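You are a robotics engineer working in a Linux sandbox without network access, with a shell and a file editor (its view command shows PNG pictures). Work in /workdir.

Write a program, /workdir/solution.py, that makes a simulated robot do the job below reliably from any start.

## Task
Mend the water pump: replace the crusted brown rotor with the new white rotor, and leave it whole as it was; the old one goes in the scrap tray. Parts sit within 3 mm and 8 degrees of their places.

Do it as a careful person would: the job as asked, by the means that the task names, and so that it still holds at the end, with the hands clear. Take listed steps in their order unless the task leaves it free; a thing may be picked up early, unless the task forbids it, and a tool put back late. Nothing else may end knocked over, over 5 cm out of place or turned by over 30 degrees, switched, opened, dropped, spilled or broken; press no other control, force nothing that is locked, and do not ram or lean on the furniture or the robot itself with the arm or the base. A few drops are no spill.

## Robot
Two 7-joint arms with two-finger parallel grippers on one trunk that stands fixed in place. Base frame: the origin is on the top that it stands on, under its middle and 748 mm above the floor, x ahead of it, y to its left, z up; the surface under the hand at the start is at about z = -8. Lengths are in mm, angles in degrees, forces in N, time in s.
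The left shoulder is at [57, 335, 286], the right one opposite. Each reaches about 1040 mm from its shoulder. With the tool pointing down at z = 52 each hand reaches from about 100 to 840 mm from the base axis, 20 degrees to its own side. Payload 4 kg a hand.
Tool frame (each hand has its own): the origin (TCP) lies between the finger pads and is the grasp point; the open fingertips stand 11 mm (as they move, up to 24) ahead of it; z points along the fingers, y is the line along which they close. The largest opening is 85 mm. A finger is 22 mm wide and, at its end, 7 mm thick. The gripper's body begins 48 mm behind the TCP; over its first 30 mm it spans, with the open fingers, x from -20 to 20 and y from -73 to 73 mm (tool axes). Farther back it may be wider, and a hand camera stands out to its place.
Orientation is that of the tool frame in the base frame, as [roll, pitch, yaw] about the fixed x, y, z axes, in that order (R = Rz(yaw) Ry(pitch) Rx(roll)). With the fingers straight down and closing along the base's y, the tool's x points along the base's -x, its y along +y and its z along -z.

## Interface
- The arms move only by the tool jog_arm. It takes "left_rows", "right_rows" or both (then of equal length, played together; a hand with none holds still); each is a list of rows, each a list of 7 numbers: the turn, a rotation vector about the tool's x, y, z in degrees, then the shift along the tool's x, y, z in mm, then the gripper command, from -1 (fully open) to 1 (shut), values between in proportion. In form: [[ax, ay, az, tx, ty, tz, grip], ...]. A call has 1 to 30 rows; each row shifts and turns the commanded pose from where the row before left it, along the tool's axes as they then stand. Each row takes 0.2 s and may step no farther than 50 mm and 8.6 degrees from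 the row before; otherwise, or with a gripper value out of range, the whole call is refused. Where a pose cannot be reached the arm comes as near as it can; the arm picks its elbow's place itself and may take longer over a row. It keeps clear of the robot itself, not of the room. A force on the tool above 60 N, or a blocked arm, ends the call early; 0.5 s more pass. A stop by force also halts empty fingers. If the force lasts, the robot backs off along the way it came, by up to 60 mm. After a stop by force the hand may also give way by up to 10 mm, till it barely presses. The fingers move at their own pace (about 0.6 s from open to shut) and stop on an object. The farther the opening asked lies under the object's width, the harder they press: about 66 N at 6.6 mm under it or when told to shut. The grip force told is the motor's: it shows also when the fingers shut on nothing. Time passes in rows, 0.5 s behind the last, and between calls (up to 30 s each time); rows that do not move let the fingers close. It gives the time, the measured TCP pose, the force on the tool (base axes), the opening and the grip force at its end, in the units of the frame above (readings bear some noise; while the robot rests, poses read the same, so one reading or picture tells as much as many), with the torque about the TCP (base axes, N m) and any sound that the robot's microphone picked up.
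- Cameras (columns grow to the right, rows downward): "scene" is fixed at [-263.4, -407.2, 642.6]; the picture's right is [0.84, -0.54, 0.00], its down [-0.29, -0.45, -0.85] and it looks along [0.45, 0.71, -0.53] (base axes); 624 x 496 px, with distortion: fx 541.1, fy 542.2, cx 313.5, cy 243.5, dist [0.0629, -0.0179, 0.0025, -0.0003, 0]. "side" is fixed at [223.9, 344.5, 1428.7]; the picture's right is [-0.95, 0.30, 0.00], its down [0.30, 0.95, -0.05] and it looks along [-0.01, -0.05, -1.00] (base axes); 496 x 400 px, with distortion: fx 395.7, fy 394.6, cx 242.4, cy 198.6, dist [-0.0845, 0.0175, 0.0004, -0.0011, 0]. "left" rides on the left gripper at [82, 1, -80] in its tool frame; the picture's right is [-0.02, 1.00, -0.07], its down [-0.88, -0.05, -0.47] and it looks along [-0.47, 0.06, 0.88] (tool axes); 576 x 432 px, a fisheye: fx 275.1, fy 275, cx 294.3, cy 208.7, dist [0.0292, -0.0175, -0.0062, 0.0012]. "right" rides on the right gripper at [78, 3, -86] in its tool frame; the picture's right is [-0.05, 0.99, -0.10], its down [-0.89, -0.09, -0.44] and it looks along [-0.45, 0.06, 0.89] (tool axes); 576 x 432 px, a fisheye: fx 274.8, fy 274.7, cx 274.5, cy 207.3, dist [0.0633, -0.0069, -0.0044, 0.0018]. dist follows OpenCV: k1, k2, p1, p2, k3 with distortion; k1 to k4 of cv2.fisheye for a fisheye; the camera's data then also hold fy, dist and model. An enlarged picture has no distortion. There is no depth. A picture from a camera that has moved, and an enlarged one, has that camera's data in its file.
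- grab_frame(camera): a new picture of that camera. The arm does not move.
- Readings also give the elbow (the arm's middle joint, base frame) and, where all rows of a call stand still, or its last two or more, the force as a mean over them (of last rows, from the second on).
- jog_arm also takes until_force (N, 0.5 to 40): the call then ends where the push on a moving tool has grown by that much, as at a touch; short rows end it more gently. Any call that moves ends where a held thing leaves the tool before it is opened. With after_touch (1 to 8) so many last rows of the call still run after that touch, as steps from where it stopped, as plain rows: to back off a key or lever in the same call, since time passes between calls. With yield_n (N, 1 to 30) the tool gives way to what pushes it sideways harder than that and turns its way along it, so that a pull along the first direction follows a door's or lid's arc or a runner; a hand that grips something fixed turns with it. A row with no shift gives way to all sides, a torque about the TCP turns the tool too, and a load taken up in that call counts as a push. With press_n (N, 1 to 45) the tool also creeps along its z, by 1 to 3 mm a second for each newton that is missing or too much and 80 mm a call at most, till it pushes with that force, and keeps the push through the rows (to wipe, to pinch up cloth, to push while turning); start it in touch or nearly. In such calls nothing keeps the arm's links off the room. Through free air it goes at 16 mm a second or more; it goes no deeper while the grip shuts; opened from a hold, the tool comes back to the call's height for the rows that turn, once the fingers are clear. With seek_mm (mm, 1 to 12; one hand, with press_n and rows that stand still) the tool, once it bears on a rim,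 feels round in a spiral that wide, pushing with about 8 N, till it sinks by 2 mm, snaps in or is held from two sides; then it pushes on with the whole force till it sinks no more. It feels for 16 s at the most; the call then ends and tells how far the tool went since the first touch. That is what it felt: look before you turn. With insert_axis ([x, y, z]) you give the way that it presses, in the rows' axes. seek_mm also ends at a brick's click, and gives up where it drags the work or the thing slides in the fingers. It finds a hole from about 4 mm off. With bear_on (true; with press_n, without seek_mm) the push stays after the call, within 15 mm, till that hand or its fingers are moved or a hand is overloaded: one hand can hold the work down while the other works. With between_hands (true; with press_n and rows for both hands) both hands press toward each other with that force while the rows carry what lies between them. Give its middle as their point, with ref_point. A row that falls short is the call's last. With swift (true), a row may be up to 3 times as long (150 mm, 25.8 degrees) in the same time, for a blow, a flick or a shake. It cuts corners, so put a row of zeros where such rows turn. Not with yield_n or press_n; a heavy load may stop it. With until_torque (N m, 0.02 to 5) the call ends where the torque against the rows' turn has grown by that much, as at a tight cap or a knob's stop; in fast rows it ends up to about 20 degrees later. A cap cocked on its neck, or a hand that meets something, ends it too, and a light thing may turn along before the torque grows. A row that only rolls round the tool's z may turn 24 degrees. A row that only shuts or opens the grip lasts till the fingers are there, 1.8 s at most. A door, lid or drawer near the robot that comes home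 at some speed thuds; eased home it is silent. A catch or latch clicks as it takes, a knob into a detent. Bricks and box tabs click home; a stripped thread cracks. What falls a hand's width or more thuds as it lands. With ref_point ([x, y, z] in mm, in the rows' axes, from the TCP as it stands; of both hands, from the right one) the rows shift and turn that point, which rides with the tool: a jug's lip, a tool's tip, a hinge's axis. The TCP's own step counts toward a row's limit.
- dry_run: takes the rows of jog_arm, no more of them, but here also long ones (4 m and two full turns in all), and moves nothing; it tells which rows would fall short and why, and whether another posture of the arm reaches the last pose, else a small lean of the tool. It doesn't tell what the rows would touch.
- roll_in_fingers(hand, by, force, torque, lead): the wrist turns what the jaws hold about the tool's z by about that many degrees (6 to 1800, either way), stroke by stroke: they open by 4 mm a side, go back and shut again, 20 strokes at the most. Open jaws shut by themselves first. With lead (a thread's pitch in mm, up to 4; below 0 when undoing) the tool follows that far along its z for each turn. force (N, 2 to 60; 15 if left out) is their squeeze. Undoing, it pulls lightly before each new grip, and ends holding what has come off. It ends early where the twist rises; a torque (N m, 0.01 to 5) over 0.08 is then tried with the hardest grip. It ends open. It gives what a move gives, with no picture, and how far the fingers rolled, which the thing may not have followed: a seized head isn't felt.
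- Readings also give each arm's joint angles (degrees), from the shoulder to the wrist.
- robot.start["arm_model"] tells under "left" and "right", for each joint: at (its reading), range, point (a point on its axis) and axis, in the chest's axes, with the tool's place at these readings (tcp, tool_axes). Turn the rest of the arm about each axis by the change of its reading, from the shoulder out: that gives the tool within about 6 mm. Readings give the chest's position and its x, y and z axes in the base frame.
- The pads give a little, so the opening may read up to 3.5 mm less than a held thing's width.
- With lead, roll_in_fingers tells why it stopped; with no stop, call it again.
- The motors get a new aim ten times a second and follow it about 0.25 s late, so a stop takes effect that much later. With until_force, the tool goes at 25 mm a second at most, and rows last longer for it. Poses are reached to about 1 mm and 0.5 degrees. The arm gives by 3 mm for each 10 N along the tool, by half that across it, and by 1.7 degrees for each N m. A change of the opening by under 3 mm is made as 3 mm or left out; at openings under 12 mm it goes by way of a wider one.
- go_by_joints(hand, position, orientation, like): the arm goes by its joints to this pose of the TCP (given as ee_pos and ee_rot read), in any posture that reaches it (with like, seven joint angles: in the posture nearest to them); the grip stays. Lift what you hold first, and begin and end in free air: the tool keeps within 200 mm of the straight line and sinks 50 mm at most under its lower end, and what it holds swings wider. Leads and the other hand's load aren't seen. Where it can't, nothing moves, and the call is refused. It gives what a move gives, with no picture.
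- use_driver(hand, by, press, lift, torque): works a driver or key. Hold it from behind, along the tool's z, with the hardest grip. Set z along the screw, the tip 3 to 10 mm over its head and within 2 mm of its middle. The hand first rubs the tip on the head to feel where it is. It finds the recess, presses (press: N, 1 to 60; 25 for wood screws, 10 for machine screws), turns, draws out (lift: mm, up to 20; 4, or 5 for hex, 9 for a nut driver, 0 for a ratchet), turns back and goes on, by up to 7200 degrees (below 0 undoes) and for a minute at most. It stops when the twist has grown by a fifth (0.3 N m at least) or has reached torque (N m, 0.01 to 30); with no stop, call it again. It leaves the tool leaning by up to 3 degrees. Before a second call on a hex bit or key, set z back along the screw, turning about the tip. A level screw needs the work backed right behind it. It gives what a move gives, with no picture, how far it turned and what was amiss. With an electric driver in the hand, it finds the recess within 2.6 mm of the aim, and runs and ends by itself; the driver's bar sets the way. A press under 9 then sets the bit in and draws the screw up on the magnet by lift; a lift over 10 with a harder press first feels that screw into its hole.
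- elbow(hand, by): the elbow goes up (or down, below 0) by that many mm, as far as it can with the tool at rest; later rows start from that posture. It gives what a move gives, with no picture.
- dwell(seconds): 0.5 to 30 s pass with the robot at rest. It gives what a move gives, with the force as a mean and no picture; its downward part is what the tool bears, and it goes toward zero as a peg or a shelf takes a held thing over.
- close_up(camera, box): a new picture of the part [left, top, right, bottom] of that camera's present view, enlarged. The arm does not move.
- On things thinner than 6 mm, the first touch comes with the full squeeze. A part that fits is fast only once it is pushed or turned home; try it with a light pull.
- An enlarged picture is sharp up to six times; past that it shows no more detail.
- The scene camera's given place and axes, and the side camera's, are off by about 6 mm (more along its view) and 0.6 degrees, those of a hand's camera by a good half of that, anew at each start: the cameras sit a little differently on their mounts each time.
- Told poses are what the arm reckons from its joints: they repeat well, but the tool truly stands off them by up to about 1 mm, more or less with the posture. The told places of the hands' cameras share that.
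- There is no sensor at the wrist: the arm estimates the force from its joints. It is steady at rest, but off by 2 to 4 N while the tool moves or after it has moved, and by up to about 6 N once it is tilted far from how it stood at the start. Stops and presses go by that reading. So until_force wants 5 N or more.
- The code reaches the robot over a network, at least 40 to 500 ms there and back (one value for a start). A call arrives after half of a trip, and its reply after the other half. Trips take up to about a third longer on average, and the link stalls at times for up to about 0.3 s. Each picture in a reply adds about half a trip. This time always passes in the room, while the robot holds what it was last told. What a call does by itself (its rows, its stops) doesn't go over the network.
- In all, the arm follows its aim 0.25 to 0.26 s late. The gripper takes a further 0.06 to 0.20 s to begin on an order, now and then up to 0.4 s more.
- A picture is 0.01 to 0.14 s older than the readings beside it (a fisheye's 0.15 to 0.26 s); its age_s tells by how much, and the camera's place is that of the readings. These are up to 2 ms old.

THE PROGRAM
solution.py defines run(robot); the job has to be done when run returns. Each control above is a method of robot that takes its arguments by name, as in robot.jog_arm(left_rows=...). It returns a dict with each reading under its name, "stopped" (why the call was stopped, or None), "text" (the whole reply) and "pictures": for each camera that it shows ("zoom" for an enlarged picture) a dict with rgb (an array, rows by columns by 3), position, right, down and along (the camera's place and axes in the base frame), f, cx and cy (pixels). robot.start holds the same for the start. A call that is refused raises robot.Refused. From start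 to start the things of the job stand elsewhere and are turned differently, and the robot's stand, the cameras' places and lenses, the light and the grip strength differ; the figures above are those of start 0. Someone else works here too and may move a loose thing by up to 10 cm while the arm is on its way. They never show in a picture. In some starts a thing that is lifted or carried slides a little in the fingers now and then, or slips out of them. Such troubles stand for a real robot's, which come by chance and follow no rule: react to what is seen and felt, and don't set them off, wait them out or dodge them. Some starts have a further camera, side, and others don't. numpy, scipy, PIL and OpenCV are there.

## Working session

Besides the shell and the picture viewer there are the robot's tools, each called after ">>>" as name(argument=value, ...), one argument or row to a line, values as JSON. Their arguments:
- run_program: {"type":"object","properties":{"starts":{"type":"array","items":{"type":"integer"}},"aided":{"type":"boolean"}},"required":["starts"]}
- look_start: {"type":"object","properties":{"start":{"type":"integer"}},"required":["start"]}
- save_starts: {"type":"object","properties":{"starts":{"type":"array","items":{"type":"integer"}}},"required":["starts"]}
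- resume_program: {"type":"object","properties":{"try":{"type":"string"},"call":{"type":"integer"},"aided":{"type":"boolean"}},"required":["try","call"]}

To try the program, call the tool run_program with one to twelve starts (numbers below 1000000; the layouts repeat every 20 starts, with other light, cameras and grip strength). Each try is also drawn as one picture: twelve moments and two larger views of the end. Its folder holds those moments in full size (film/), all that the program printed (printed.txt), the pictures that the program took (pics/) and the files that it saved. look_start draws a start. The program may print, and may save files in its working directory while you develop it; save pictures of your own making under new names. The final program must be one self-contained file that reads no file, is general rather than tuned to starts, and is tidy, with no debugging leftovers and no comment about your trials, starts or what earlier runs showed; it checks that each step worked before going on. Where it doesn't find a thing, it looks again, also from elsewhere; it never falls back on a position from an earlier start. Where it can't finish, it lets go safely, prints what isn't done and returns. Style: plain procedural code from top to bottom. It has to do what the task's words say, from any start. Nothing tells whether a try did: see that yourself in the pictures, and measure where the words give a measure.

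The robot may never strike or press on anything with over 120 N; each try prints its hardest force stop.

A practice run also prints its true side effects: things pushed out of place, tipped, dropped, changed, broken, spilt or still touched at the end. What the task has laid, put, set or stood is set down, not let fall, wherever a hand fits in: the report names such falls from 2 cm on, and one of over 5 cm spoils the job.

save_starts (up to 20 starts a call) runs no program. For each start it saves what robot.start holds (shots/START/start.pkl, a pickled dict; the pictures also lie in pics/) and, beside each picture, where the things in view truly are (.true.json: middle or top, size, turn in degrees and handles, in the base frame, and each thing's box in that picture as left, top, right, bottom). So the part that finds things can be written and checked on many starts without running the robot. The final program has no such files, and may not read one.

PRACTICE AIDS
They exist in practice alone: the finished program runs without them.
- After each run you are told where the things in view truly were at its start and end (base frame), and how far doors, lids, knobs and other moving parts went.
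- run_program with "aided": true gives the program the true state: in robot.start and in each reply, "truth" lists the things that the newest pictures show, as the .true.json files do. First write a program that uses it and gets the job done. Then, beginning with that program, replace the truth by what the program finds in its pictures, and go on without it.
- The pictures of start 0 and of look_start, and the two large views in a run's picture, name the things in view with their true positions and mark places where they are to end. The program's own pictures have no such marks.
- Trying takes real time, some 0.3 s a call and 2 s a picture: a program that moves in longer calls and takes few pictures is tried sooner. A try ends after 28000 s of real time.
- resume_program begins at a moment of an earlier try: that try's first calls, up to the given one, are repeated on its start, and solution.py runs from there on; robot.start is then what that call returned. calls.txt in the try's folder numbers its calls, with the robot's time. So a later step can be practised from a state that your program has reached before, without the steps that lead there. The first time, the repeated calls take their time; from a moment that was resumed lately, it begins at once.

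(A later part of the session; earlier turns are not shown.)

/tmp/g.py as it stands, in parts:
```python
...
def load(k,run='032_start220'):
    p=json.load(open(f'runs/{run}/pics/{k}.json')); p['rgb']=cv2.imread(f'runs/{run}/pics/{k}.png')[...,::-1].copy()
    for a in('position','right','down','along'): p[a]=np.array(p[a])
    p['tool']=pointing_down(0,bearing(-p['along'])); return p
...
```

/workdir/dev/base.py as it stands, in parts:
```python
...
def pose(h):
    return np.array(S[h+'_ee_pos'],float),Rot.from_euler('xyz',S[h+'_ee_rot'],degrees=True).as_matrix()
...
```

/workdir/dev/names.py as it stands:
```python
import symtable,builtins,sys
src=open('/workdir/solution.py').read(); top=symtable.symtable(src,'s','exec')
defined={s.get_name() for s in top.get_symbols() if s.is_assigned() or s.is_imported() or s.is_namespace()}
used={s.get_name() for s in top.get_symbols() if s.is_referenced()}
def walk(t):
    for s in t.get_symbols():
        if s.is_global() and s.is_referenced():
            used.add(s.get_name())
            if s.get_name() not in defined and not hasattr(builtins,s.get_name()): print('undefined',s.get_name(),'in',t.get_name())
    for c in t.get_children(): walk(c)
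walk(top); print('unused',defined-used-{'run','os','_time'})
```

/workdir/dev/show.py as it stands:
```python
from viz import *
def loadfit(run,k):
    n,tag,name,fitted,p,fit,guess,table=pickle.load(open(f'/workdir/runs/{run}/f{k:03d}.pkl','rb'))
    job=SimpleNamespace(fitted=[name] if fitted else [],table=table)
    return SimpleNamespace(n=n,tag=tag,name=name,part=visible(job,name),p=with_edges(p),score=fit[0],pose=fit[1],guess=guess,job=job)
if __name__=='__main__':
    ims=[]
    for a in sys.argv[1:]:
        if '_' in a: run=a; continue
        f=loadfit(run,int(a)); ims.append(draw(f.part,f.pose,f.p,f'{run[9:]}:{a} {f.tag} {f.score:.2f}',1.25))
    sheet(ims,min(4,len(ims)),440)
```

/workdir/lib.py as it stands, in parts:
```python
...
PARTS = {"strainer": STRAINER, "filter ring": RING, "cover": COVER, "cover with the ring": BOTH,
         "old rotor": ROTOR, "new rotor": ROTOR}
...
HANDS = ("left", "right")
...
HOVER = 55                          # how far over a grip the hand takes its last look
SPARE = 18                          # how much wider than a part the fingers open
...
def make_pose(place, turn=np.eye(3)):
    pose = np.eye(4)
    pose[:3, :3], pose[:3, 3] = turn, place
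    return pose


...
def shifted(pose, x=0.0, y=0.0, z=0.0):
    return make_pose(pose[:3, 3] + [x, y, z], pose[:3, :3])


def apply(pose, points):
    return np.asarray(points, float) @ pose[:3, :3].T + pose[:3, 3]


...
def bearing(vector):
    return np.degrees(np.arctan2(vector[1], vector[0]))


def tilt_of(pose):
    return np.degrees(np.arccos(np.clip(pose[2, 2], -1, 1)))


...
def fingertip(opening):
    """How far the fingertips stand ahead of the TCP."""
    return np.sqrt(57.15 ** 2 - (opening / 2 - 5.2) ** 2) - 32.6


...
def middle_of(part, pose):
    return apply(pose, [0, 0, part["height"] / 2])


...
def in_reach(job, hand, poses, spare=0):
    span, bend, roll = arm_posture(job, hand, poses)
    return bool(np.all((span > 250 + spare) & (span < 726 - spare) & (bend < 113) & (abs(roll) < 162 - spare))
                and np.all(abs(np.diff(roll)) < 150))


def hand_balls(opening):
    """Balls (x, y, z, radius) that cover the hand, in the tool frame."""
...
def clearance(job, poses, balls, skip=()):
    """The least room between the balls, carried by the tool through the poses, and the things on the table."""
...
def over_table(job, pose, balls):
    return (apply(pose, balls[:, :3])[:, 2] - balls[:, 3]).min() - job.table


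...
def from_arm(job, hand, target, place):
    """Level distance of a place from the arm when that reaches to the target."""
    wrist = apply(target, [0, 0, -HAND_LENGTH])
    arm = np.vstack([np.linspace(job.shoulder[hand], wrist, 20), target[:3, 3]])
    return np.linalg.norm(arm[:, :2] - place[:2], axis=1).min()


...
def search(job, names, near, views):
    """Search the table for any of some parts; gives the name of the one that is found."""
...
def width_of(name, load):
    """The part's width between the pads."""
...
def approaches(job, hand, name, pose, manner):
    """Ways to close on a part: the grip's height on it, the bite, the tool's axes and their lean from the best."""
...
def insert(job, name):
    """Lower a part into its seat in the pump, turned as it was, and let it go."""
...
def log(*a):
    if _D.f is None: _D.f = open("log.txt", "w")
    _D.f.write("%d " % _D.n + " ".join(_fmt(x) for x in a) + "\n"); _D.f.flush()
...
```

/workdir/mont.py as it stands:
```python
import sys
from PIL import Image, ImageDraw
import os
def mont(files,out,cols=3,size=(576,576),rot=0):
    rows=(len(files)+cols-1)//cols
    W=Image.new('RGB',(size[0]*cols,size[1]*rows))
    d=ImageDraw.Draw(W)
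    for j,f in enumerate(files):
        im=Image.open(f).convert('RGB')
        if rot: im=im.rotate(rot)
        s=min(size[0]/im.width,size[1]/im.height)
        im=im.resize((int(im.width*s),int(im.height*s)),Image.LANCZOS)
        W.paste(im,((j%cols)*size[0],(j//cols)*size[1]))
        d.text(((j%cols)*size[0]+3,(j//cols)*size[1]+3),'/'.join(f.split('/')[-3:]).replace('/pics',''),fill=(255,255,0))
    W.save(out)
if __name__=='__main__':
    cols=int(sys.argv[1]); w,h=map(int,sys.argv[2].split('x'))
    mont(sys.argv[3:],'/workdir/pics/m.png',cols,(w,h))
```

>>> run_program(
  starts=[220,241,242,244,246,247,249,250,252,254,255,256],
)

```text
start 220: the program ran to its end; ended at 686 s after 360 calls; force stops 0; side effects: none; picture: runs/033_start220/film.png
truly, at the start (base frame, mm): new white rotor middle [86.0, 566.0, 16.0], turned 37.0 degrees; filter ring middle [244.0, 227.0, 100.0], turned -83.0 degrees; chamber cover middle [244.0, 227.0, 88.0], turned -83.0 degrees; strainer middle [244.0, 227.0, 90.0], turned -83.0 degrees; pump scrap top [319.0, -64.0, -4.0], turned -98.0 degrees; scrap tray middle [319.0, -64.0, 5.0], turned -98.0 degrees; rotor rest middle [243.0, 513.0, 0.0], turned -77.0 degrees; pump leaflet middle [556.0, 346.0, 130.0], turned -78.0 degrees
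truly, at the end (base frame, mm): new white rotor middle [244.0, 227.0, 66.0], turned 36.0 degrees; filter ring middle [244.0, 227.0, 100.0], turned -83.0 degrees; chamber cover middle [244.0, 227.0, 88.0], turned -83.0 degrees; strainer middle [244.0, 227.0, 90.0], turned -82.0 degrees; crusted brown rotor middle [319.0, -60.0, 9.0], turned -4.0 degrees; pump scrap top [319.0, -64.0, -4.0], turned -98.0 degrees; rotor rest middle [243.0, 513.0, 0.0], turned -77.0 degrees; scrap tray middle [319.0, -64.0, 5.0], turned -98.0 degrees
The pump is mended and the old rotor is in the scrap tray.
calls 360 t 685.0 | mishaps 148:old rotor L 235:new rotor L

start 241: the program ran to its end; ended at 526 s after 322 calls; force stops 0; side effects: none; picture: runs/033_start241/film.png
truly, at the start (base frame, mm): new white rotor middle [165.0, 297.0, 21.0], turned -136.0 degrees; filter ring middle [274.0, 106.0, 105.0], turned -101.0 degrees; chamber cover middle [274.0, 106.0, 93.0], turned -101.0 degrees; strainer middle [274.0, 106.0, 95.0], turned -101.0 degrees; pump scrap top [122.0, -123.0, 1.0], turned -71.0 degrees; pump leaflet middle [545.0, 52.0, 126.0], turned -99.0 degrees; rotor rest middle [347.0, 389.0, 5.0], turned -103.0 degrees
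truly, at the end (base frame, mm): new white rotor middle [274.0, 106.0, 71.0], turned 81.0 degrees; filter ring middle [275.0, 107.0, 105.0], turned -101.0 degrees; chamber cover middle [274.0, 106.0, 93.0], turned -101.0 degrees; strainer middle [274.0, 106.0, 95.0], turned -101.0 degrees; crusted brown rotor middle [119.0, -127.0, 25.0], turned -160.0 degrees; pump scrap top [122.0, -123.0, 1.0], turned -71.0 degrees; rotor rest middle [347.0, 389.0, 5.0], turned -103.0 degrees; scrap tray middle [122.0, -123.0, 11.0], turned -71.0 degrees; pump leaflet middle [545.0, 52.0, 126.0], turned -99.0 degrees
The pump is mended and the old rotor is in the scrap tray.
calls 322 t 525.1 | mishaps 104:old rotor L 145:new rotor doesn't show between fingers 150:new rotor isn't where it was 188:new rotor L

start 242: the program ran to its end; ended at 307 s after 220 calls; force stops 0; side effects: none; picture: runs/033_start242/film.png
truly, at the start (base frame, mm): new white rotor middle [188.0, 296.0, 22.0], turned 156.0 degrees; filter ring middle [209.0, 118.0, 106.0], turned -89.0 degrees; chamber cover middle [209.0, 118.0, 94.0], turned -89.0 degrees; strainer middle [209.0, 118.0, 96.0], turned -89.0 degrees; pump scrap top [206.0, -155.0, 2.0], turned -78.0 degrees; pump leaflet middle [496.0, 53.0, 131.0], turned -82.0 degrees; scrap tray middle [206.0, -155.0, 13.0], turned -78.0 degrees; rotor rest middle [224.0, 459.0, 6.0], turned -89.0 degrees
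truly, at the end (base frame, mm): new white rotor middle [209.0, 118.0, 72.0], turned -150.0 degrees; filter ring middle [209.0, 118.0, 106.0], turned -90.0 degrees; chamber cover middle [209.0, 118.0, 94.0], turned -90.0 degrees; strainer middle [209.0, 118.0, 96.0], turned -90.0 degrees; crusted brown rotor middle [205.0, -156.0, 26.0], turned -140.0 degrees; pump scrap top [206.0, -155.0, 2.0], turned -78.0 degrees; rotor rest middle [224.0, 459.0, 6.0], turned -89.0 degrees; scrap tray middle [206.0, -155.0, 13.0], turned -78.0 degrees; pump leaflet middle [496.0, 53.0, 131.0], turned -82.0 degrees
The pump is mended and the old rotor is in the scrap tray.
calls 220 t 307.1 | mishaps

start 244: the program ran to its end; ended at 851 s after 338 calls; force stops 0; side effects: none; picture: runs/033_start244/film.png
truly, at the start (base frame, mm): new white rotor middle [260.0, 73.0, 15.0], turned -145.0 degrees; filter ring middle [254.0, -65.0, 99.0], turned -75.0 degrees; chamber cover middle [254.0, -65.0, 87.0], turned -75.0 degrees; strainer middle [254.0, -65.0, 89.0], turned -75.0 degrees; pump scrap top [204.0, -301.0, -6.0], turned -105.0 degrees; pump leaflet middle [550.0, -61.0, 128.0], turned -60.0 degrees; scrap tray middle [204.0, -301.0, 4.0], turned -105.0 degrees
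truly, at the end (base frame, mm): new white rotor middle [260.0, 73.0, 15.0], turned -145.0 degrees; filter ring middle [254.0, -65.0, 99.0], turned -75.0 degrees; chamber cover middle [254.0, -65.0, 87.0], turned -75.0 degrees; strainer middle [381.0, -79.0, 19.0], turned 25.0 degrees; pump scrap top [204.0, -301.0, -6.0], turned -105.0 degrees; scrap tray middle [204.0, -301.0, 4.0], turned -105.0 degrees
Stopped, as the strainer is nowhere to be seen. Not done: the old rotor isn't in the scrap tray; the new rotor isn't fitted; the cover with the ring isn't fitted; the strainer isn't fitted.
calls 338 t 786.8 | mishaps 70:strainer L 338:strainer is nowhere to be seen

start 246: the program ran to its end; ended at 593 s after 320 calls; force stops 0; side effects: none; picture: runs/033_start246/film.png
truly, at the start (base frame, mm): new white rotor middle [242.0, 257.0, 16.0], turned -143.0 degrees; filter ring middle [223.0, 120.0, 100.0], turned -88.0 degrees; chamber cover middle [223.0, 120.0, 88.0], turned -88.0 degrees; strainer middle [223.0, 120.0, 90.0], turned -88.0 degrees; pump scrap top [206.0, -206.0, -4.0], turned -108.0 degrees; pump leaflet middle [544.0, 158.0, 131.0], turned -90.0 degrees; scrap tray middle [206.0, -206.0, 5.0], turned -108.0 degrees
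truly, at the end (base frame, mm): new white rotor middle [223.0, 120.0, 66.0], turned -147.0 degrees; filter ring middle [223.0, 120.0, 100.0], turned -88.0 degrees; chamber cover middle [223.0, 120.0, 88.0], turned -88.0 degrees; strainer middle [223.0, 120.0, 90.0], turned -88.0 degrees; crusted brown rotor middle [209.0, -209.0, 9.0], turned 81.0 degrees; pump scrap top [206.0, -206.0, -4.0], turned -108.0 degrees; scrap tray middle [206.0, -206.0, 5.0], turned -108.0 degrees
The pump is mended and the old rotor is in the scrap tray.
calls 320 t 592.1 | mishaps 114:old rotor L

start 247: the program ran to its end; ended at 399 s after 242 calls; force stops 0; side effects: none; picture: runs/033_start247/film.png
truly, at the start (base frame, mm): new white rotor middle [190.0, 245.0, 19.0], turned -93.0 degrees; filter ring middle [199.0, 104.0, 103.0], turned -90.0 degrees; chamber cover middle [199.0, 104.0, 91.0], turned -90.0 degrees; strainer middle [199.0, 104.0, 93.0], turned -90.0 degrees; pump scrap top [231.0, -178.0, -1.0], turned -73.0 degrees; pump leaflet middle [514.0, 63.0, 125.0], turned -80.0 degrees; scrap tray middle [231.0, -178.0, 10.0], turned -73.0 degrees; rotor rest middle [180.0, 352.0, 3.0], turned -105.0 degrees
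truly, at the end (base frame, mm): new white rotor middle [199.0, 105.0, 69.0], turned -90.0 degrees; filter ring middle [199.0, 104.0, 103.0], turned -90.0 degrees; chamber cover middle [199.0, 104.0, 91.0], turned -90.0 degrees; strainer middle [199.0, 104.0, 93.0], turned -90.0 degrees; crusted brown rotor middle [259.0, -199.0, 12.0], turned -32.0 degrees; pump scrap top [229.0, -183.0, -1.0], turned -74.0 degrees; scrap tray middle [229.0, -183.0, 10.0], turned -74.0 degrees; rotor rest middle [180.0, 352.0, 3.0], turned -105.0 degrees; pump leaflet middle [514.0, 63.0, 125.0], turned -80.0 degrees
The pump is mended and the old rotor is in the scrap tray.
calls 242 t 398.8 | mishaps 119:old rotor L 137:no hand can get at old rotor 140:no hand can get at old rotor 143:no hand can get at old rotor 230:no hand can get at old rotor 233:no hand can get at old rotor 236:no hand can get at old rotor 239:no hand can get at old rotor

start 249: the program crashed; ended at 1189 s after 472 calls; force stops 0; side effects: pump rotor old was dropped, not set down; picture: runs/033_start249/film.png
truly, at the start (base frame, mm): new white rotor middle [261.0, 63.0, 16.0], turned 61.0 degrees; filter ring middle [167.0, -94.0, 101.0], turned -77.0 degrees; chamber cover middle [167.0, -94.0, 89.0], turned -77.0 degrees; strainer middle [167.0, -94.0, 91.0], turned -77.0 degrees; pump scrap top [243.0, -393.0, -4.0], turned -135.0 degrees; pump leaflet middle [482.0, -113.0, 133.0], turned -70.0 degrees; scrap tray middle [243.0, -393.0, 6.0], turned -135.0 degrees
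truly, at the end (base frame, mm): 
Traceback (most recent call last):
  File "solution.py", line 1762, in run
    attempt(job, scrap_old_rotor)
    ~~~~~~~^^^^^^^^^^^^^^^^^^^^^^
  File "solution.py", line 1701, in attempt
    find_strays(job)
    ~~~~~~~~~~~^^^^^
  File "solution.py", line 1297, in find_strays
    find_part(job, name)
    ~~~~~~~~~^^^^^^^^^^^
  File "solution.py", line 1287, in find_part
    found = search(job, [name, *pieces], near, itertools.chain(over_pump, glimpses(job, name, near)))
  File "solution.py", line 1270, in search
    worth_it = score > FOUND - 0.08 + 0.003 * np.clip(on_map(job.beyond, pose[:, 3]), 0, 60)
                                                                         ~~~~^^^^^^
TypeError: 'NoneType' object is not subscriptable

start 250: the program ran to its end; ended at 857 s after 409 calls; force stops 0; side effects: none; picture: runs/033_start250/film.png
truly, at the start (base frame, mm): new white rotor middle [150.0, 269.0, 20.0], turned 102.0 degrees; filter ring middle [201.0, 130.0, 105.0], turned -78.0 degrees; chamber cover middle [201.0, 130.0, 93.0], turned -78.0 degrees; strainer middle [201.0, 130.0, 95.0], turned -78.0 degrees; pump scrap top [193.0, -214.0, 1.0], turned -50.0 degrees; pump leaflet middle [475.0, 229.0, 138.0], turned -80.0 degrees; scrap tray middle [193.0, -214.0, 11.0], turned -50.0 degrees; rotor rest middle [164.0, 473.0, 4.0], turned -98.0 degrees
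truly, at the end (base frame, mm): new white rotor middle [202.0, 130.0, 70.0], turned 45.0 degrees; filter ring middle [200.0, 130.0, 105.0], turned -93.0 degrees; chamber cover middle [201.0, 130.0, 93.0], turned -91.0 degrees; strainer middle [201.0, 130.0, 95.0], turned -78.0 degrees; crusted brown rotor middle [192.0, -217.0, 13.0], turned 136.0 degrees; pump scrap top [193.0, -214.0, 1.0], turned -50.0 degrees; scrap tray middle [193.0, -214.0, 11.0], turned -50.0 degrees
The pump is mended and the old rotor is in the scrap tray.
calls 409 t 856.2 | mishaps 107:old rotor L 156:old rotor found no footing 163:old rotor L 203:old rotor L 267:new rotor L 333:cover with ring isn't where it was

start 252: the program ran to its end; ended at 1710 s after 744 calls; force stops 1, the hardest at 70 N; side effects: none; picture: runs/033_start252/film.png
truly, at the start (base frame, mm): new white rotor middle [113.0, 168.0, 16.0], turned 178.0 degrees; filter ring middle [185.0, 130.0, 100.0], turned -76.0 degrees; strainer middle [185.0, 130.0, 90.0], turned -76.0 degrees; pump scrap top [256.0, -206.0, -4.0], turned -85.0 degrees; pump leaflet middle [492.0, 253.0, 124.0], turned -80.0 degrees; scrap tray middle [256.0, -206.0, 5.0], turned -85.0 degrees
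truly, at the end (base frame, mm): new white rotor middle [-65.0, 360.0, 5.0], turned 175.0 degrees; filter ring middle [282.0, 266.0, 22.0], turned -90.0 degrees; chamber cover middle [282.0, 266.0, 10.0], turned -90.0 degrees; strainer middle [236.0, -21.0, 16.0], turned -91.0 degrees; crusted brown rotor middle [253.0, -207.0, 20.0], turned -80.0 degrees; pump scrap top [256.0, -206.0, -4.0], turned -85.0 degrees; rotor rest middle [59.0, 483.0, 0.0], turned -126.0 degrees
Stopped, as the new rotor is nowhere to be seen. Not done: the new rotor isn't fitted; the cover with the ring isn't fitted; the strainer isn't fitted.
calls 744 t 1697.3 | mishaps 145:new rotor L 245:new rotor isn't where it seemed to be 287:new rotor isn't where it seemed to be 373:stopped in row 17 (left hand): force on to 408:stopped in row 18 (left hand): arm was blocked 413:stopped in row 5 (left hand): arm was blocked; 546:new rotor isn't where it seemed to be 744:new rotor is nowhere to be seen

start 254: the program ran to its end; ended at 663 s after 340 calls; force stops 0; side effects: pump rotor old was dropped, not set down; picture: runs/033_start254/film.png
truly, at the start (base frame, mm): new white rotor middle [16.0, 144.0, 18.0], turned 104.0 degrees; filter ring middle [241.0, -169.0, 102.0], turned -54.0 degrees; chamber cover middle [241.0, -169.0, 90.0], turned -54.0 degrees; strainer middle [241.0, -169.0, 92.0], turned -54.0 degrees; pump scrap top [353.0, -383.0, -2.0], turned -77.0 degrees; pump leaflet middle [531.0, -63.0, 127.0], turned -46.0 degrees; scrap tray middle [353.0, -383.0, 8.0], turned -77.0 degrees
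truly, at the end (base frame, mm): 
The pump is mended and the old rotor is in the scrap tray.
calls 340 t 662.5 | mishaps 135:old rotor L 153:no hand can get at old rotor 156:no hand can get at old rotor 159:no hand can get at old rotor 195:new rotor L 328:no hand can get at old rotor 331:no hand can get at old rotor 334:no hand can get at old rotor 337:no hand can get at old rotor

start 255: the program ran to its end; ended at 349 s after 211 calls; force stops 0; side effects: pump rotor old was dropped, not set down; picture: runs/033_start255/film.png
truly, at the start (base frame, mm): new white rotor middle [140.0, 222.0, 19.0], turned 31.0 degrees; chamber cover middle [239.0, 26.0, 91.0], turned -76.0 degrees; strainer middle [239.0, 26.0, 93.0], turned -76.0 degrees; pump scrap top [255.0, -273.0, -2.0], turned -67.0 degrees; pump leaflet middle [528.0, 37.0, 133.0], turned -66.0 degrees; scrap tray middle [255.0, -273.0, 8.0], turned -67.0 degrees
truly, at the end (base frame, mm): new white rotor middle [140.0, 222.0, 19.0], turned 31.0 degrees; filter ring middle [330.0, -116.0, 25.0], turned -98.0 degrees; chamber cover middle [330.0, -115.0, 13.0], turned -99.0 degrees; strainer middle [240.0, 186.0, 19.0], turned -59.0 degrees; crusted brown rotor middle [30.0, -65.0, 8.0], turned 83.0 degrees; pump scrap top [255.0, -273.0, -2.0], turned -67.0 degrees; scrap tray middle [255.0, -273.0, 8.0], turned -67.0 degrees; rotor rest middle [168.0, 338.0, 3.0], turned -91.0 degrees; pump leaflet middle [528.0, 37.0, 133.0], turned -66.0 degrees
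Stopped, as no hand can get at the old rotor. Not done: the old rotor isn't in the scrap tray; the new rotor isn't fitted; the cover with the ring isn't fitted; the strainer isn't fitted.
calls 211 t 348.9 | mishaps 129:old rotor L 175:no hand can get at old rotor 178:no hand can get at old rotor 181:no hand can get at old rotor 184:no hand can get at old rotor 187:no hand can get at old rotor 190:no hand can get at old rotor 193:no hand can get at old rotor 196:no hand can get at old rotor

start 256: the program ran to its end; ended at 539 s after 316 calls; force stops 0; side effects: none; picture: runs/033_start256/film.png
truly, at the start (base frame, mm): new white rotor middle [296.0, 255.0, 21.0], turned -148.0 degrees; filter ring middle [194.0, 90.0, 105.0], turned -89.0 degrees; chamber cover middle [194.0, 90.0, 93.0], turned -89.0 degrees; strainer middle [194.0, 90.0, 95.0], turned -89.0 degrees; pump scrap top [102.0, -174.0, 1.0], turned -104.0 degrees; pump leaflet middle [538.0, 127.0, 120.0], turned -89.0 degrees; rotor rest middle [212.0, 428.0, 5.0], turned -74.0 degrees; scrap tray middle [102.0, -174.0, 11.0], turned -104.0 degrees
truly, at the end (base frame, mm): new white rotor middle [194.0, 91.0, 71.0], turned -90.0 degrees; filter ring middle [195.0, 90.0, 105.0], turned -91.0 degrees; chamber cover middle [194.0, 90.0, 93.0], turned -91.0 degrees; strainer middle [194.0, 90.0, 95.0], turned -90.0 degrees; crusted brown rotor middle [103.0, -176.0, 14.0], turned -109.0 degrees; pump scrap top [102.0, -174.0, 1.0], turned -104.0 degrees; scrap tray middle [102.0, -174.0, 11.0], turned -104.0 degrees
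The pump is mended and the old rotor is in the scrap tray.
calls 316 t 538.6 | mishaps 123:old rotor L 207:new rotor isn't where it was 228:new rotor L
```

```bash
cd /workdir && cat > dev/scatter.py <<'E'
import sys,glob,re,numpy as np
R=[]
for pre in sys.argv[1:]:
  for d in sorted(glob.glob(f'/workdir/runs/{pre}_*')):
    try: L=open(d+'/log.txt').read().splitlines()
    except: continue
    last=None
    for i,l in enumerate(L):
        m=re.search(r'\. jog \w .*?<([-\d.]+) ([-\d.]+) ([-\d.]+) y\S+ t([\d.]+)',l)
        if m: last=[float(x) for x in m.groups()]
        m=re.search(r'MISHAP the (\w+ rotor) left',l)
        if m and last[3]>170:
            dist=999; tilt=-1
            for k in L[i+1:]:
                f=re.search(r'fit\d+ sight '+m.group(1)+r' (0\.[6-9]\d) <([-\d.]+) ([-\d.]+) \S+ \S+ t([\d.]+)',k)
                if f: dist=np.hypot(float(f.group(2))-last[0],float(f.group(3))-last[1]); tilt=float(f.group(4)); break
            R.append((last[2]-53,dist,tilt,'DEV' not in L[i-1]))
R=np.array(R)
for a,b in((-9,20),(20,45),(45,80),(80,400)):
    r=R[(R[:,0]>=a)&(R[:,0]<b)]; print(a,b,' '.join('%d%s%s'%(x[1],'u'*(0<=x[2]<10),'*'*int(x[3])) for x in sorted(r.tolist(),key=lambda x:x[1])))
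E
python dev/scatter.py 01{5,6,7,8,9} 02{0,1,2,3,4,5,6,7,8} 03{0,1,2,3}; grep "fit.*strainer" runs/033_start244/log.txt | awk '$1>70' | sed 's/</ /' | awk '($6-381)^2+($7+79)^2<60^2' | cut -c1-110 | head; python mont.py 2 840x460 $(ls runs/033_start244/map* | sed -n '2,5p')
```

```text
-9 20 3u* 3u 4u 6* 8* 88* 746
20 45 11 14 22* 25 48* 83 182 489 999* 999 999 999
45 80 1u* 2* 24 25 28* 48* 53* 71* 81 115* 999 999
80 400 0u 0u 0u 1u 1u 1u 17 17 17* 22 27 30 31 33 41 46u 48 49 51* 55* 57 58 63* 80 93 94 96 126 131 140 164 167 250 300 999* 999* 999 999 999 999 999* 999 999
84 fit20 identify strainer 0.18  333.1 -71.4 -9.0 y-71 t0.0> d [14.2 -2.3 0.1]
105 fit38 identify strainer 0.49  390.0 -101.4 17.1 y-78 t90.1> d [-2.4 -28.1 26.2]
108 fit41 identify strainer 0.40  371.4 -55.1 15.6 y-83 t88.2> d [18.3 35.0 24.7]
130 fit60 identify strainer 0.52  409.0 -84.0 16.6 y-160 t88.9> d [8.5 26.9 25.6]
130 fit61 identify strainer 0.46  407.6 -85.5 16.0 y-161 t89.3> d [7.1 25.5 25.0]
130 fit62 identify strainer 0.47  361.9 -104.5 16.8 y-166 t90.6> d [-38.6 6.5 25.8]
132 fit66 identify strainer 0.32  402.7 -59.4 16.3 y15 t88.7> d [-9.0 -26.9 25.3]
132 fit68 identify strainer 0.30  403.8 -50.9 16.3 y-5 t89.0> d [-7.9 -18.4 25.4]
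201 fit136 identify strainer 0.55  402.7 -89.6 15.8 y132 t88.9> d [32.1 -37.2 24.8]
218 fit148 inspect strainer 0.32  403.1 -92.3 16.4 y132 t88.9> d [0.3 -2.8 0.6]
```

View /workdir/pics/m.png

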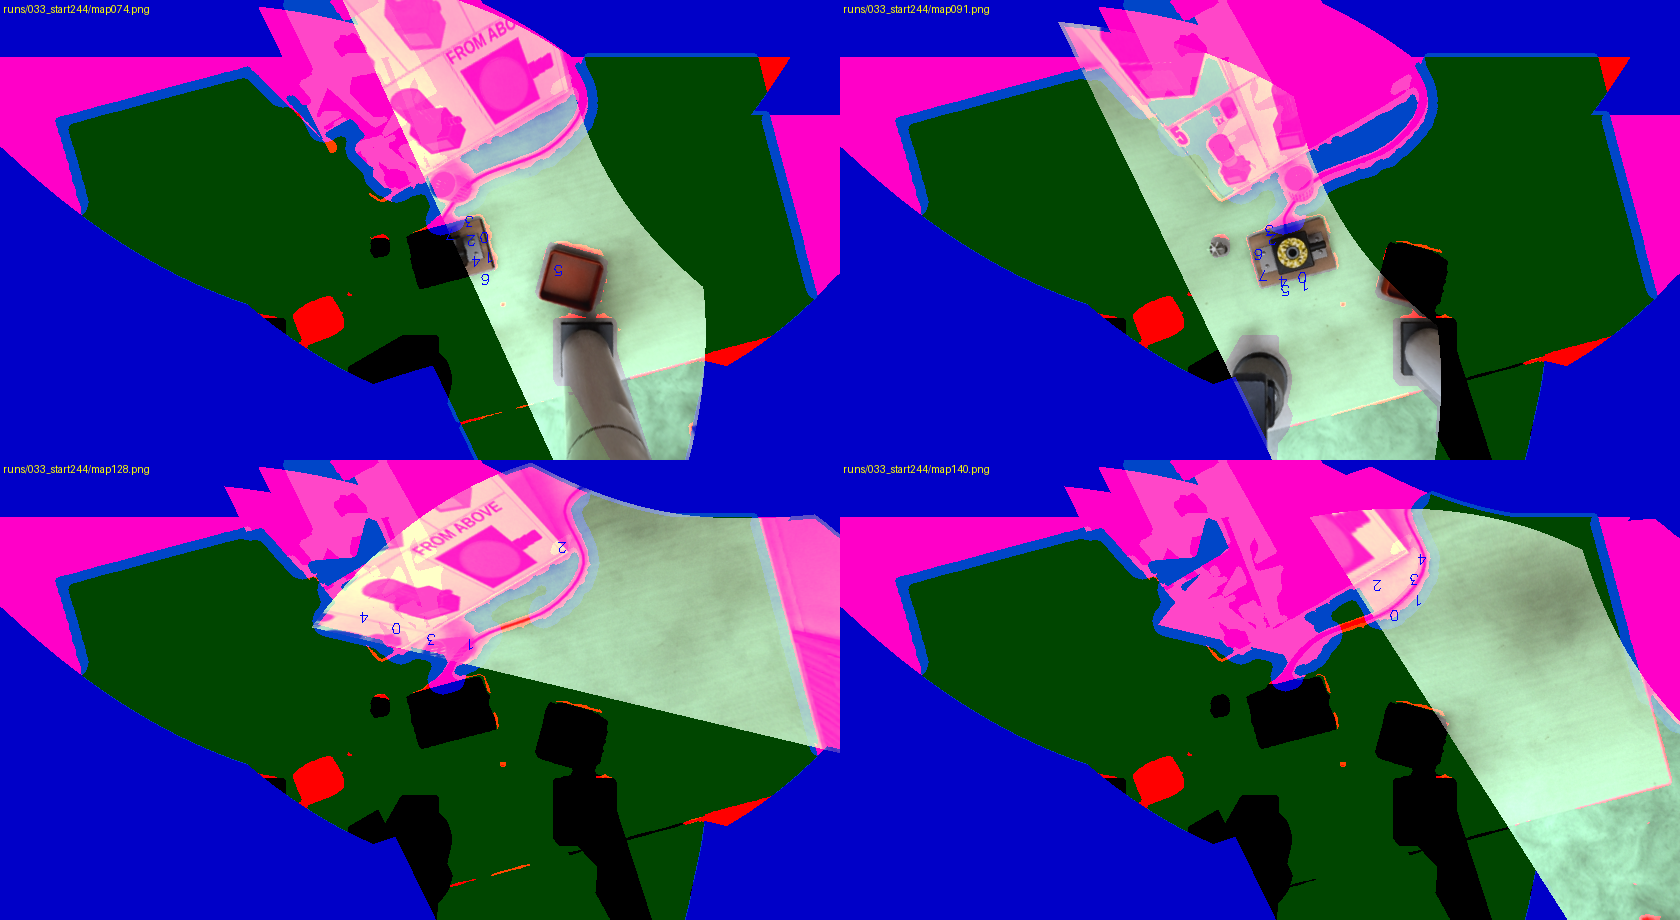

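```bash
cd /workdir && cat > dev/why.py <<'E'
import sys,glob; sys.path.insert(0,'/workdir')
from lib import *
import pickle
for run in sys.argv[2:]:
  job=SimpleNamespace(**pickle.load(open(sorted(glob.glob(f'/workdir/runs/{run}/job*.pkl'))[0],'rb'))); name=sys.argv[1]; pose=job.loose[name]
  print(run,middle_of(PARTS[name],pose).round(),'head %.0f tilt %.0f'%(bearing(pose[:,2]),tilt_of(pose)),np.round(job.tray))
  R=[]
  for m in ("straight","righting","anyhow"):
   for height,bite,axes,lean in approaches(job,'right',name,pose,m):
    tool = make_pose(apply(pose, [0, 0, height]), axes)
    width = width_of(name, shifted(np.linalg.inv(tool) @ pose, z=20))
    tool = tool @ make_pose([0, 0, bite - fingertip(width)])
    r=[]
    for sp in (SPARE,6):
      balls = np.vstack([hand_balls(width + spare) for spare in (0, sp)])
      r.append(clearance(job,[shifted(tool, z=z) for z in np.linspace(0, HOVER, 4)],balls,(name,)))
    R.append((-r[1],m,height,lean,'yaw %.0f'%bearing(axes[:,0]),'over %.1f room %.1f %.1f'%(over_table(job,tool,balls),*r),[(in_reach(job,h,[tool,shifted(tool,z=70)],4),round(from_arm(job,h,tool,np.zeros(2)))) for h in HANDS]))
  for r in sorted(R,key=first)[:5]: print('  ',*r[1:])
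E
python dev/why.py "old rotor" 033_start247 033_start254 033_start255; cd dev; python - <<'E'
import re,subprocess
a=[]
for r in ('033_start247','033_start254','033_start255'):
    L=[l for l in open(f'/workdir/runs/{r}/log.txt') if re.search(r'fit\d+ (inspect|identify) old rotor 0\.[6-9]',l)]
    a+=[r,re.search(r'fit(\d+)',L[-1]).group(1)]
subprocess.run(['python','show.py',*a])
E
```

```text
033_start247 [ 258. -199.   12.] head -80 tilt 81 [ 231. -183.   16.   44.   54.]
   anyhow 24.0 24 yaw 14 over 8.1 room -7.1 -7.1 [(True, 98), (False, 213)]
   anyhow 24.0 -24 yaw -166 over 8.1 room -7.1 -7.1 [(True, 98), (False, 213)]
   anyhow 24.0 12 yaw 12 over 9.5 room -7.3 -7.3 [(True, 139), (False, 245)]
   anyhow 24.0 -12 yaw -168 over 9.5 room -7.3 -7.3 [(True, 139), (False, 245)]
   anyhow 24.0 0 yaw 10 over 10.8 room -7.6 -7.6 [(True, 178), (True, 281)]
033_start254 [ 350. -406.   12.] head -75 tilt 82 [ 353. -382.   13.   42.   59.]
   anyhow 9 24 yaw -75 over 9.1 room -6.7 -0.8 [(False, 173), (True, 335)]
   anyhow 9 24 yaw 105 over 9.1 room -6.7 -0.8 [(False, 173), (False, 335)]
   anyhow 9 12 yaw -75 over 10.3 room -6.8 -0.8 [(False, 176), (True, 335)]
   anyhow 9 12 yaw 105 over 10.3 room -6.8 -0.8 [(False, 176), (True, 335)]
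   anyhow 9 6 yaw -75 over 11.0 room -6.8 -0.9 [(False, 177), (True, 335)]
033_start255 [ 31. -64.   8.] head 177 tilt 80 [ 259. -272.   23.   47.   50.]
   anyhow 24.0 -24 yaw -97 over 3.5 room -3.3 -3.3 [(True, 69), (False, 79)]
   anyhow 24.0 24 yaw 83 over 3.5 room -3.3 -3.3 [(False, 69), (False, 79)]
   anyhow 24.0 -12 yaw -95 over 4.8 room -5.0 -5.0 [(True, 75), (False, 76)]
   anyhow 24.0 12 yaw 85 over 4.8 room -7.5 -7.5 [(False, 75), (False, 76)]
   anyhow 24.0 0 yaw -93 over 6.1 room -15.5 -15.5 [(True, 73), (False, 73)]
```

View /workdir/pics/m.png

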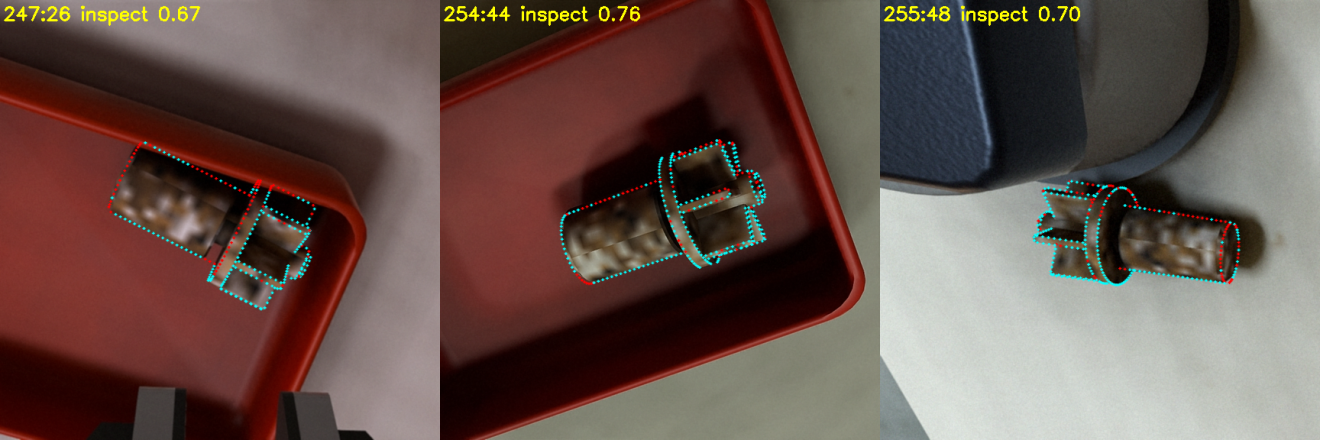

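```bash
cd /workdir && ls && cat build.sh && wc -l src/*.py && cat dev/dbg.py
```

```text
L
build.sh
dev
lib.py
mont.py
pics
runs
shots
solution.py
src
src_015
src_018
src_025
src_028
src_032
start0
#!/bin/bash
cd /workdir; cat src/*.py dev/dbg.py > lib.py
if [ "$1" = final ]; then cat src/*.py | grep -v '#DBG' > solution.py; else cp lib.py solution.py; fi
python dev/names.py
   15 src/a_head.py
   60 src/b_parts.py
  109 src/c_geom.py
  183 src/d_fit.py
  401 src/e_motion.py
   39 src/f_pics.py
  127 src/g_map.py
  365 src/h_find.py
  425 src/i_task.py
   47 src/y_begin.py
 1771 total




# ================= development logging
import sys, pickle, time as _time, os
_D = SimpleNamespace(n=0, k=0, f=None, mishaps=[], t=0, truth={}, heard=[])
def _fmt(a):
    if isinstance(a, np.ndarray) and a.shape == (4, 4):
        down = a[2, 2] < -0.3
        return "<%.1f %.1f %.1f y%.0f t%.1f>" % (*a[:3, 3], bearing(a[:, 0]), tilt_of(a))
    if isinstance(a, (np.ndarray, tuple, list)):
        try: return "[" + " ".join("%.1f" % v for v in np.ravel(a)) + "]"
        except Exception: return str(a)
    if isinstance(a, float): return "%.2f" % a
    return str(a)
def log(*a):
    if _D.f is None: _D.f = open("log.txt", "w")
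    _D.f.write("%d " % _D.n + " ".join(_fmt(x) for x in a) + "\n"); _D.f.flush()
def log_call(job, control, arguments, r):
    _D.job = job; _D.n += 1; _D.t = r.get("time", _D.t)
    for t in r.get("truth", []) if r.get("pictures") else []: _D.truth[t["name"]] = (_D.n, t)
    if control in ("grab_frame", "close_up"): return
    if control == "dry_run":
        if "fall short" in r["text"]: log("  .dry", r["text"][:260].replace("\n", " "))
        return
    h = arguments.get("hand") or ("left" if "left_rows" in arguments else "right")
    heard = [l for l in r["text"].split("\n") if l.startswith("heard")]
    if heard: _D.heard.append("%d:%s" % (_D.n, heard[0][7:30]))
    why = (r.get("stopped") or "")
    log("  .", control[:3], h[0], "t%.0f" % _D.t, len(arguments.get(h + "_rows", [])), tool_pose(job, h), "F", r[h + "_ft_force"], "g%.1f" % gap(job, h),
        "q3=%.0f q7=%.0f" % tuple(r[h + "_joint angles"][2::4]), "e%.0f" % np.linalg.norm(job.shoulder[h] + arm_joints(job, h, tool_pose(job, h)[None])[0][0] - r[h + "_elbow"]), "UF" if "as was asked" in why else why[:200], *heard)
_TN = {"new rotor": "new white rotor", "old rotor": "crusted brown rotor", "cover with the ring": "chamber cover", "cover": "chamber cover"}
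def log_fit(job, tag, name, picture, fit, guess):
    _D.k += 1
    n, t = _D.truth.get(_TN.get(name, name), (0, None))
    log("fit%d" % _D.k, tag, name, float(fit[0]), fit[1], "d", fit[1][:3, 3] - guess[:3, 3], *(["TRUE", t["centre"], t["yaw"], t["tilt"]] if t and n == _D.n else []))
    if picture is not None:
        p = {k: v for k, v in picture.items() if k not in ("slope", "maps")}
        pickle.dump((_D.n, tag, name, name in job.fitted, p, fit, guess, job.table), open("f%03d.pkl" % _D.k, "wb"))
def log_map(job, picture, spots):
    tint, shown = top_view(job, picture); im = np.clip(np.exp(tint) * 170, 0, 255).astype(np.uint8) * shown[..., None]
    im[job.seen, 1] = np.maximum(70, np.minimum(255, im[job.seen, 1] * 1.25)); im[job.clutter, 0] = 255; im[job.beyond > 0, 2] = 200
    for i, s in enumerate(spots): cv2.putText(im, str(i), tuple(int(v) for v in ((s[:2] - MAP_CORNER) / CELL)[::-1]), 0, 0.5, (0, 0, 255), 1)
    cv2.imwrite("map%03d.png" % _D.n, im[::-1, ::-1, ::-1]); log("spots", *spots[:6])
def log_mishap():
    e = sys.exc_info()[1]; log("MISHAP", e); _D.mishaps.append("%d:%s" % (_D.n, str(e)[:50]))
    if any(w in str(e) for w in ("no hand", "no room", "can't be", "doesn't get")) and len(_D.mishaps) < 8:
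        pickle.dump({k: v for k, v in vars(_D.job).items() if k != "robot"}, open("job%03d.pkl" % _D.n, "wb"))
def log_end(job):
    print("calls", _D.n, "t", _D.t, "| mishaps", *[m.replace(" left the fingers", " L").replace("the ", "") for m in _D.mishaps[:9]])

DROPS, SEED = 2, 0
_D.drops = 0; _D.dropped = []; _D.rng = None
_call0 = call
def call(job, control, **a):
    if _D.rng is None: _D.rng = np.random.default_rng(int(abs(job.robot.start["pictures"].get("scene", {"position": [1]})["position"][0]) * 1000) + SEED)
    hand = next(iter(job.held), None)
    rows = a.get("%s_rows" % hand)
    if control == "jog_arm" and rows and _D.drops < DROPS:
        p = (1 / 20 if "rotor" in job.held[hand][0] else 1 / 200) / (1 + 8 * _D.dropped.count(job.held[hand][0]))
        for k, row in enumerate(rows):
            if np.linalg.norm(row[3:6]) > 4 and _D.rng.random() < p * (1.5 if np.linalg.norm(row[3:6]) > 9 else 0.4 * (k > 2)):
                rows = [list(r) for r in rows[:k + 2]]; grip = rows[0][6]
                for r in rows[k:]: r[6] = 1 - 2 * (gap(job, hand) + 5) / 85
                _call0(job, control, **{hand + "_rows": rows})
                r = dict(_call0(job, control, **{hand + "_rows": [[0] * 6 + [grip]]}))
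                if gap(job, hand) > job.opening[hand] + 4:
                    r["stopped"] = "dev drop failed"; return r
                _D.drops += 1; _D.dropped.append(job.held[hand][0]); log("DEV DROP", job.held[hand][0], tool_pose(job, hand))
                r["stopped"] = "the held thing left the tool"; return r
    return _call0(job, control, **a)
```

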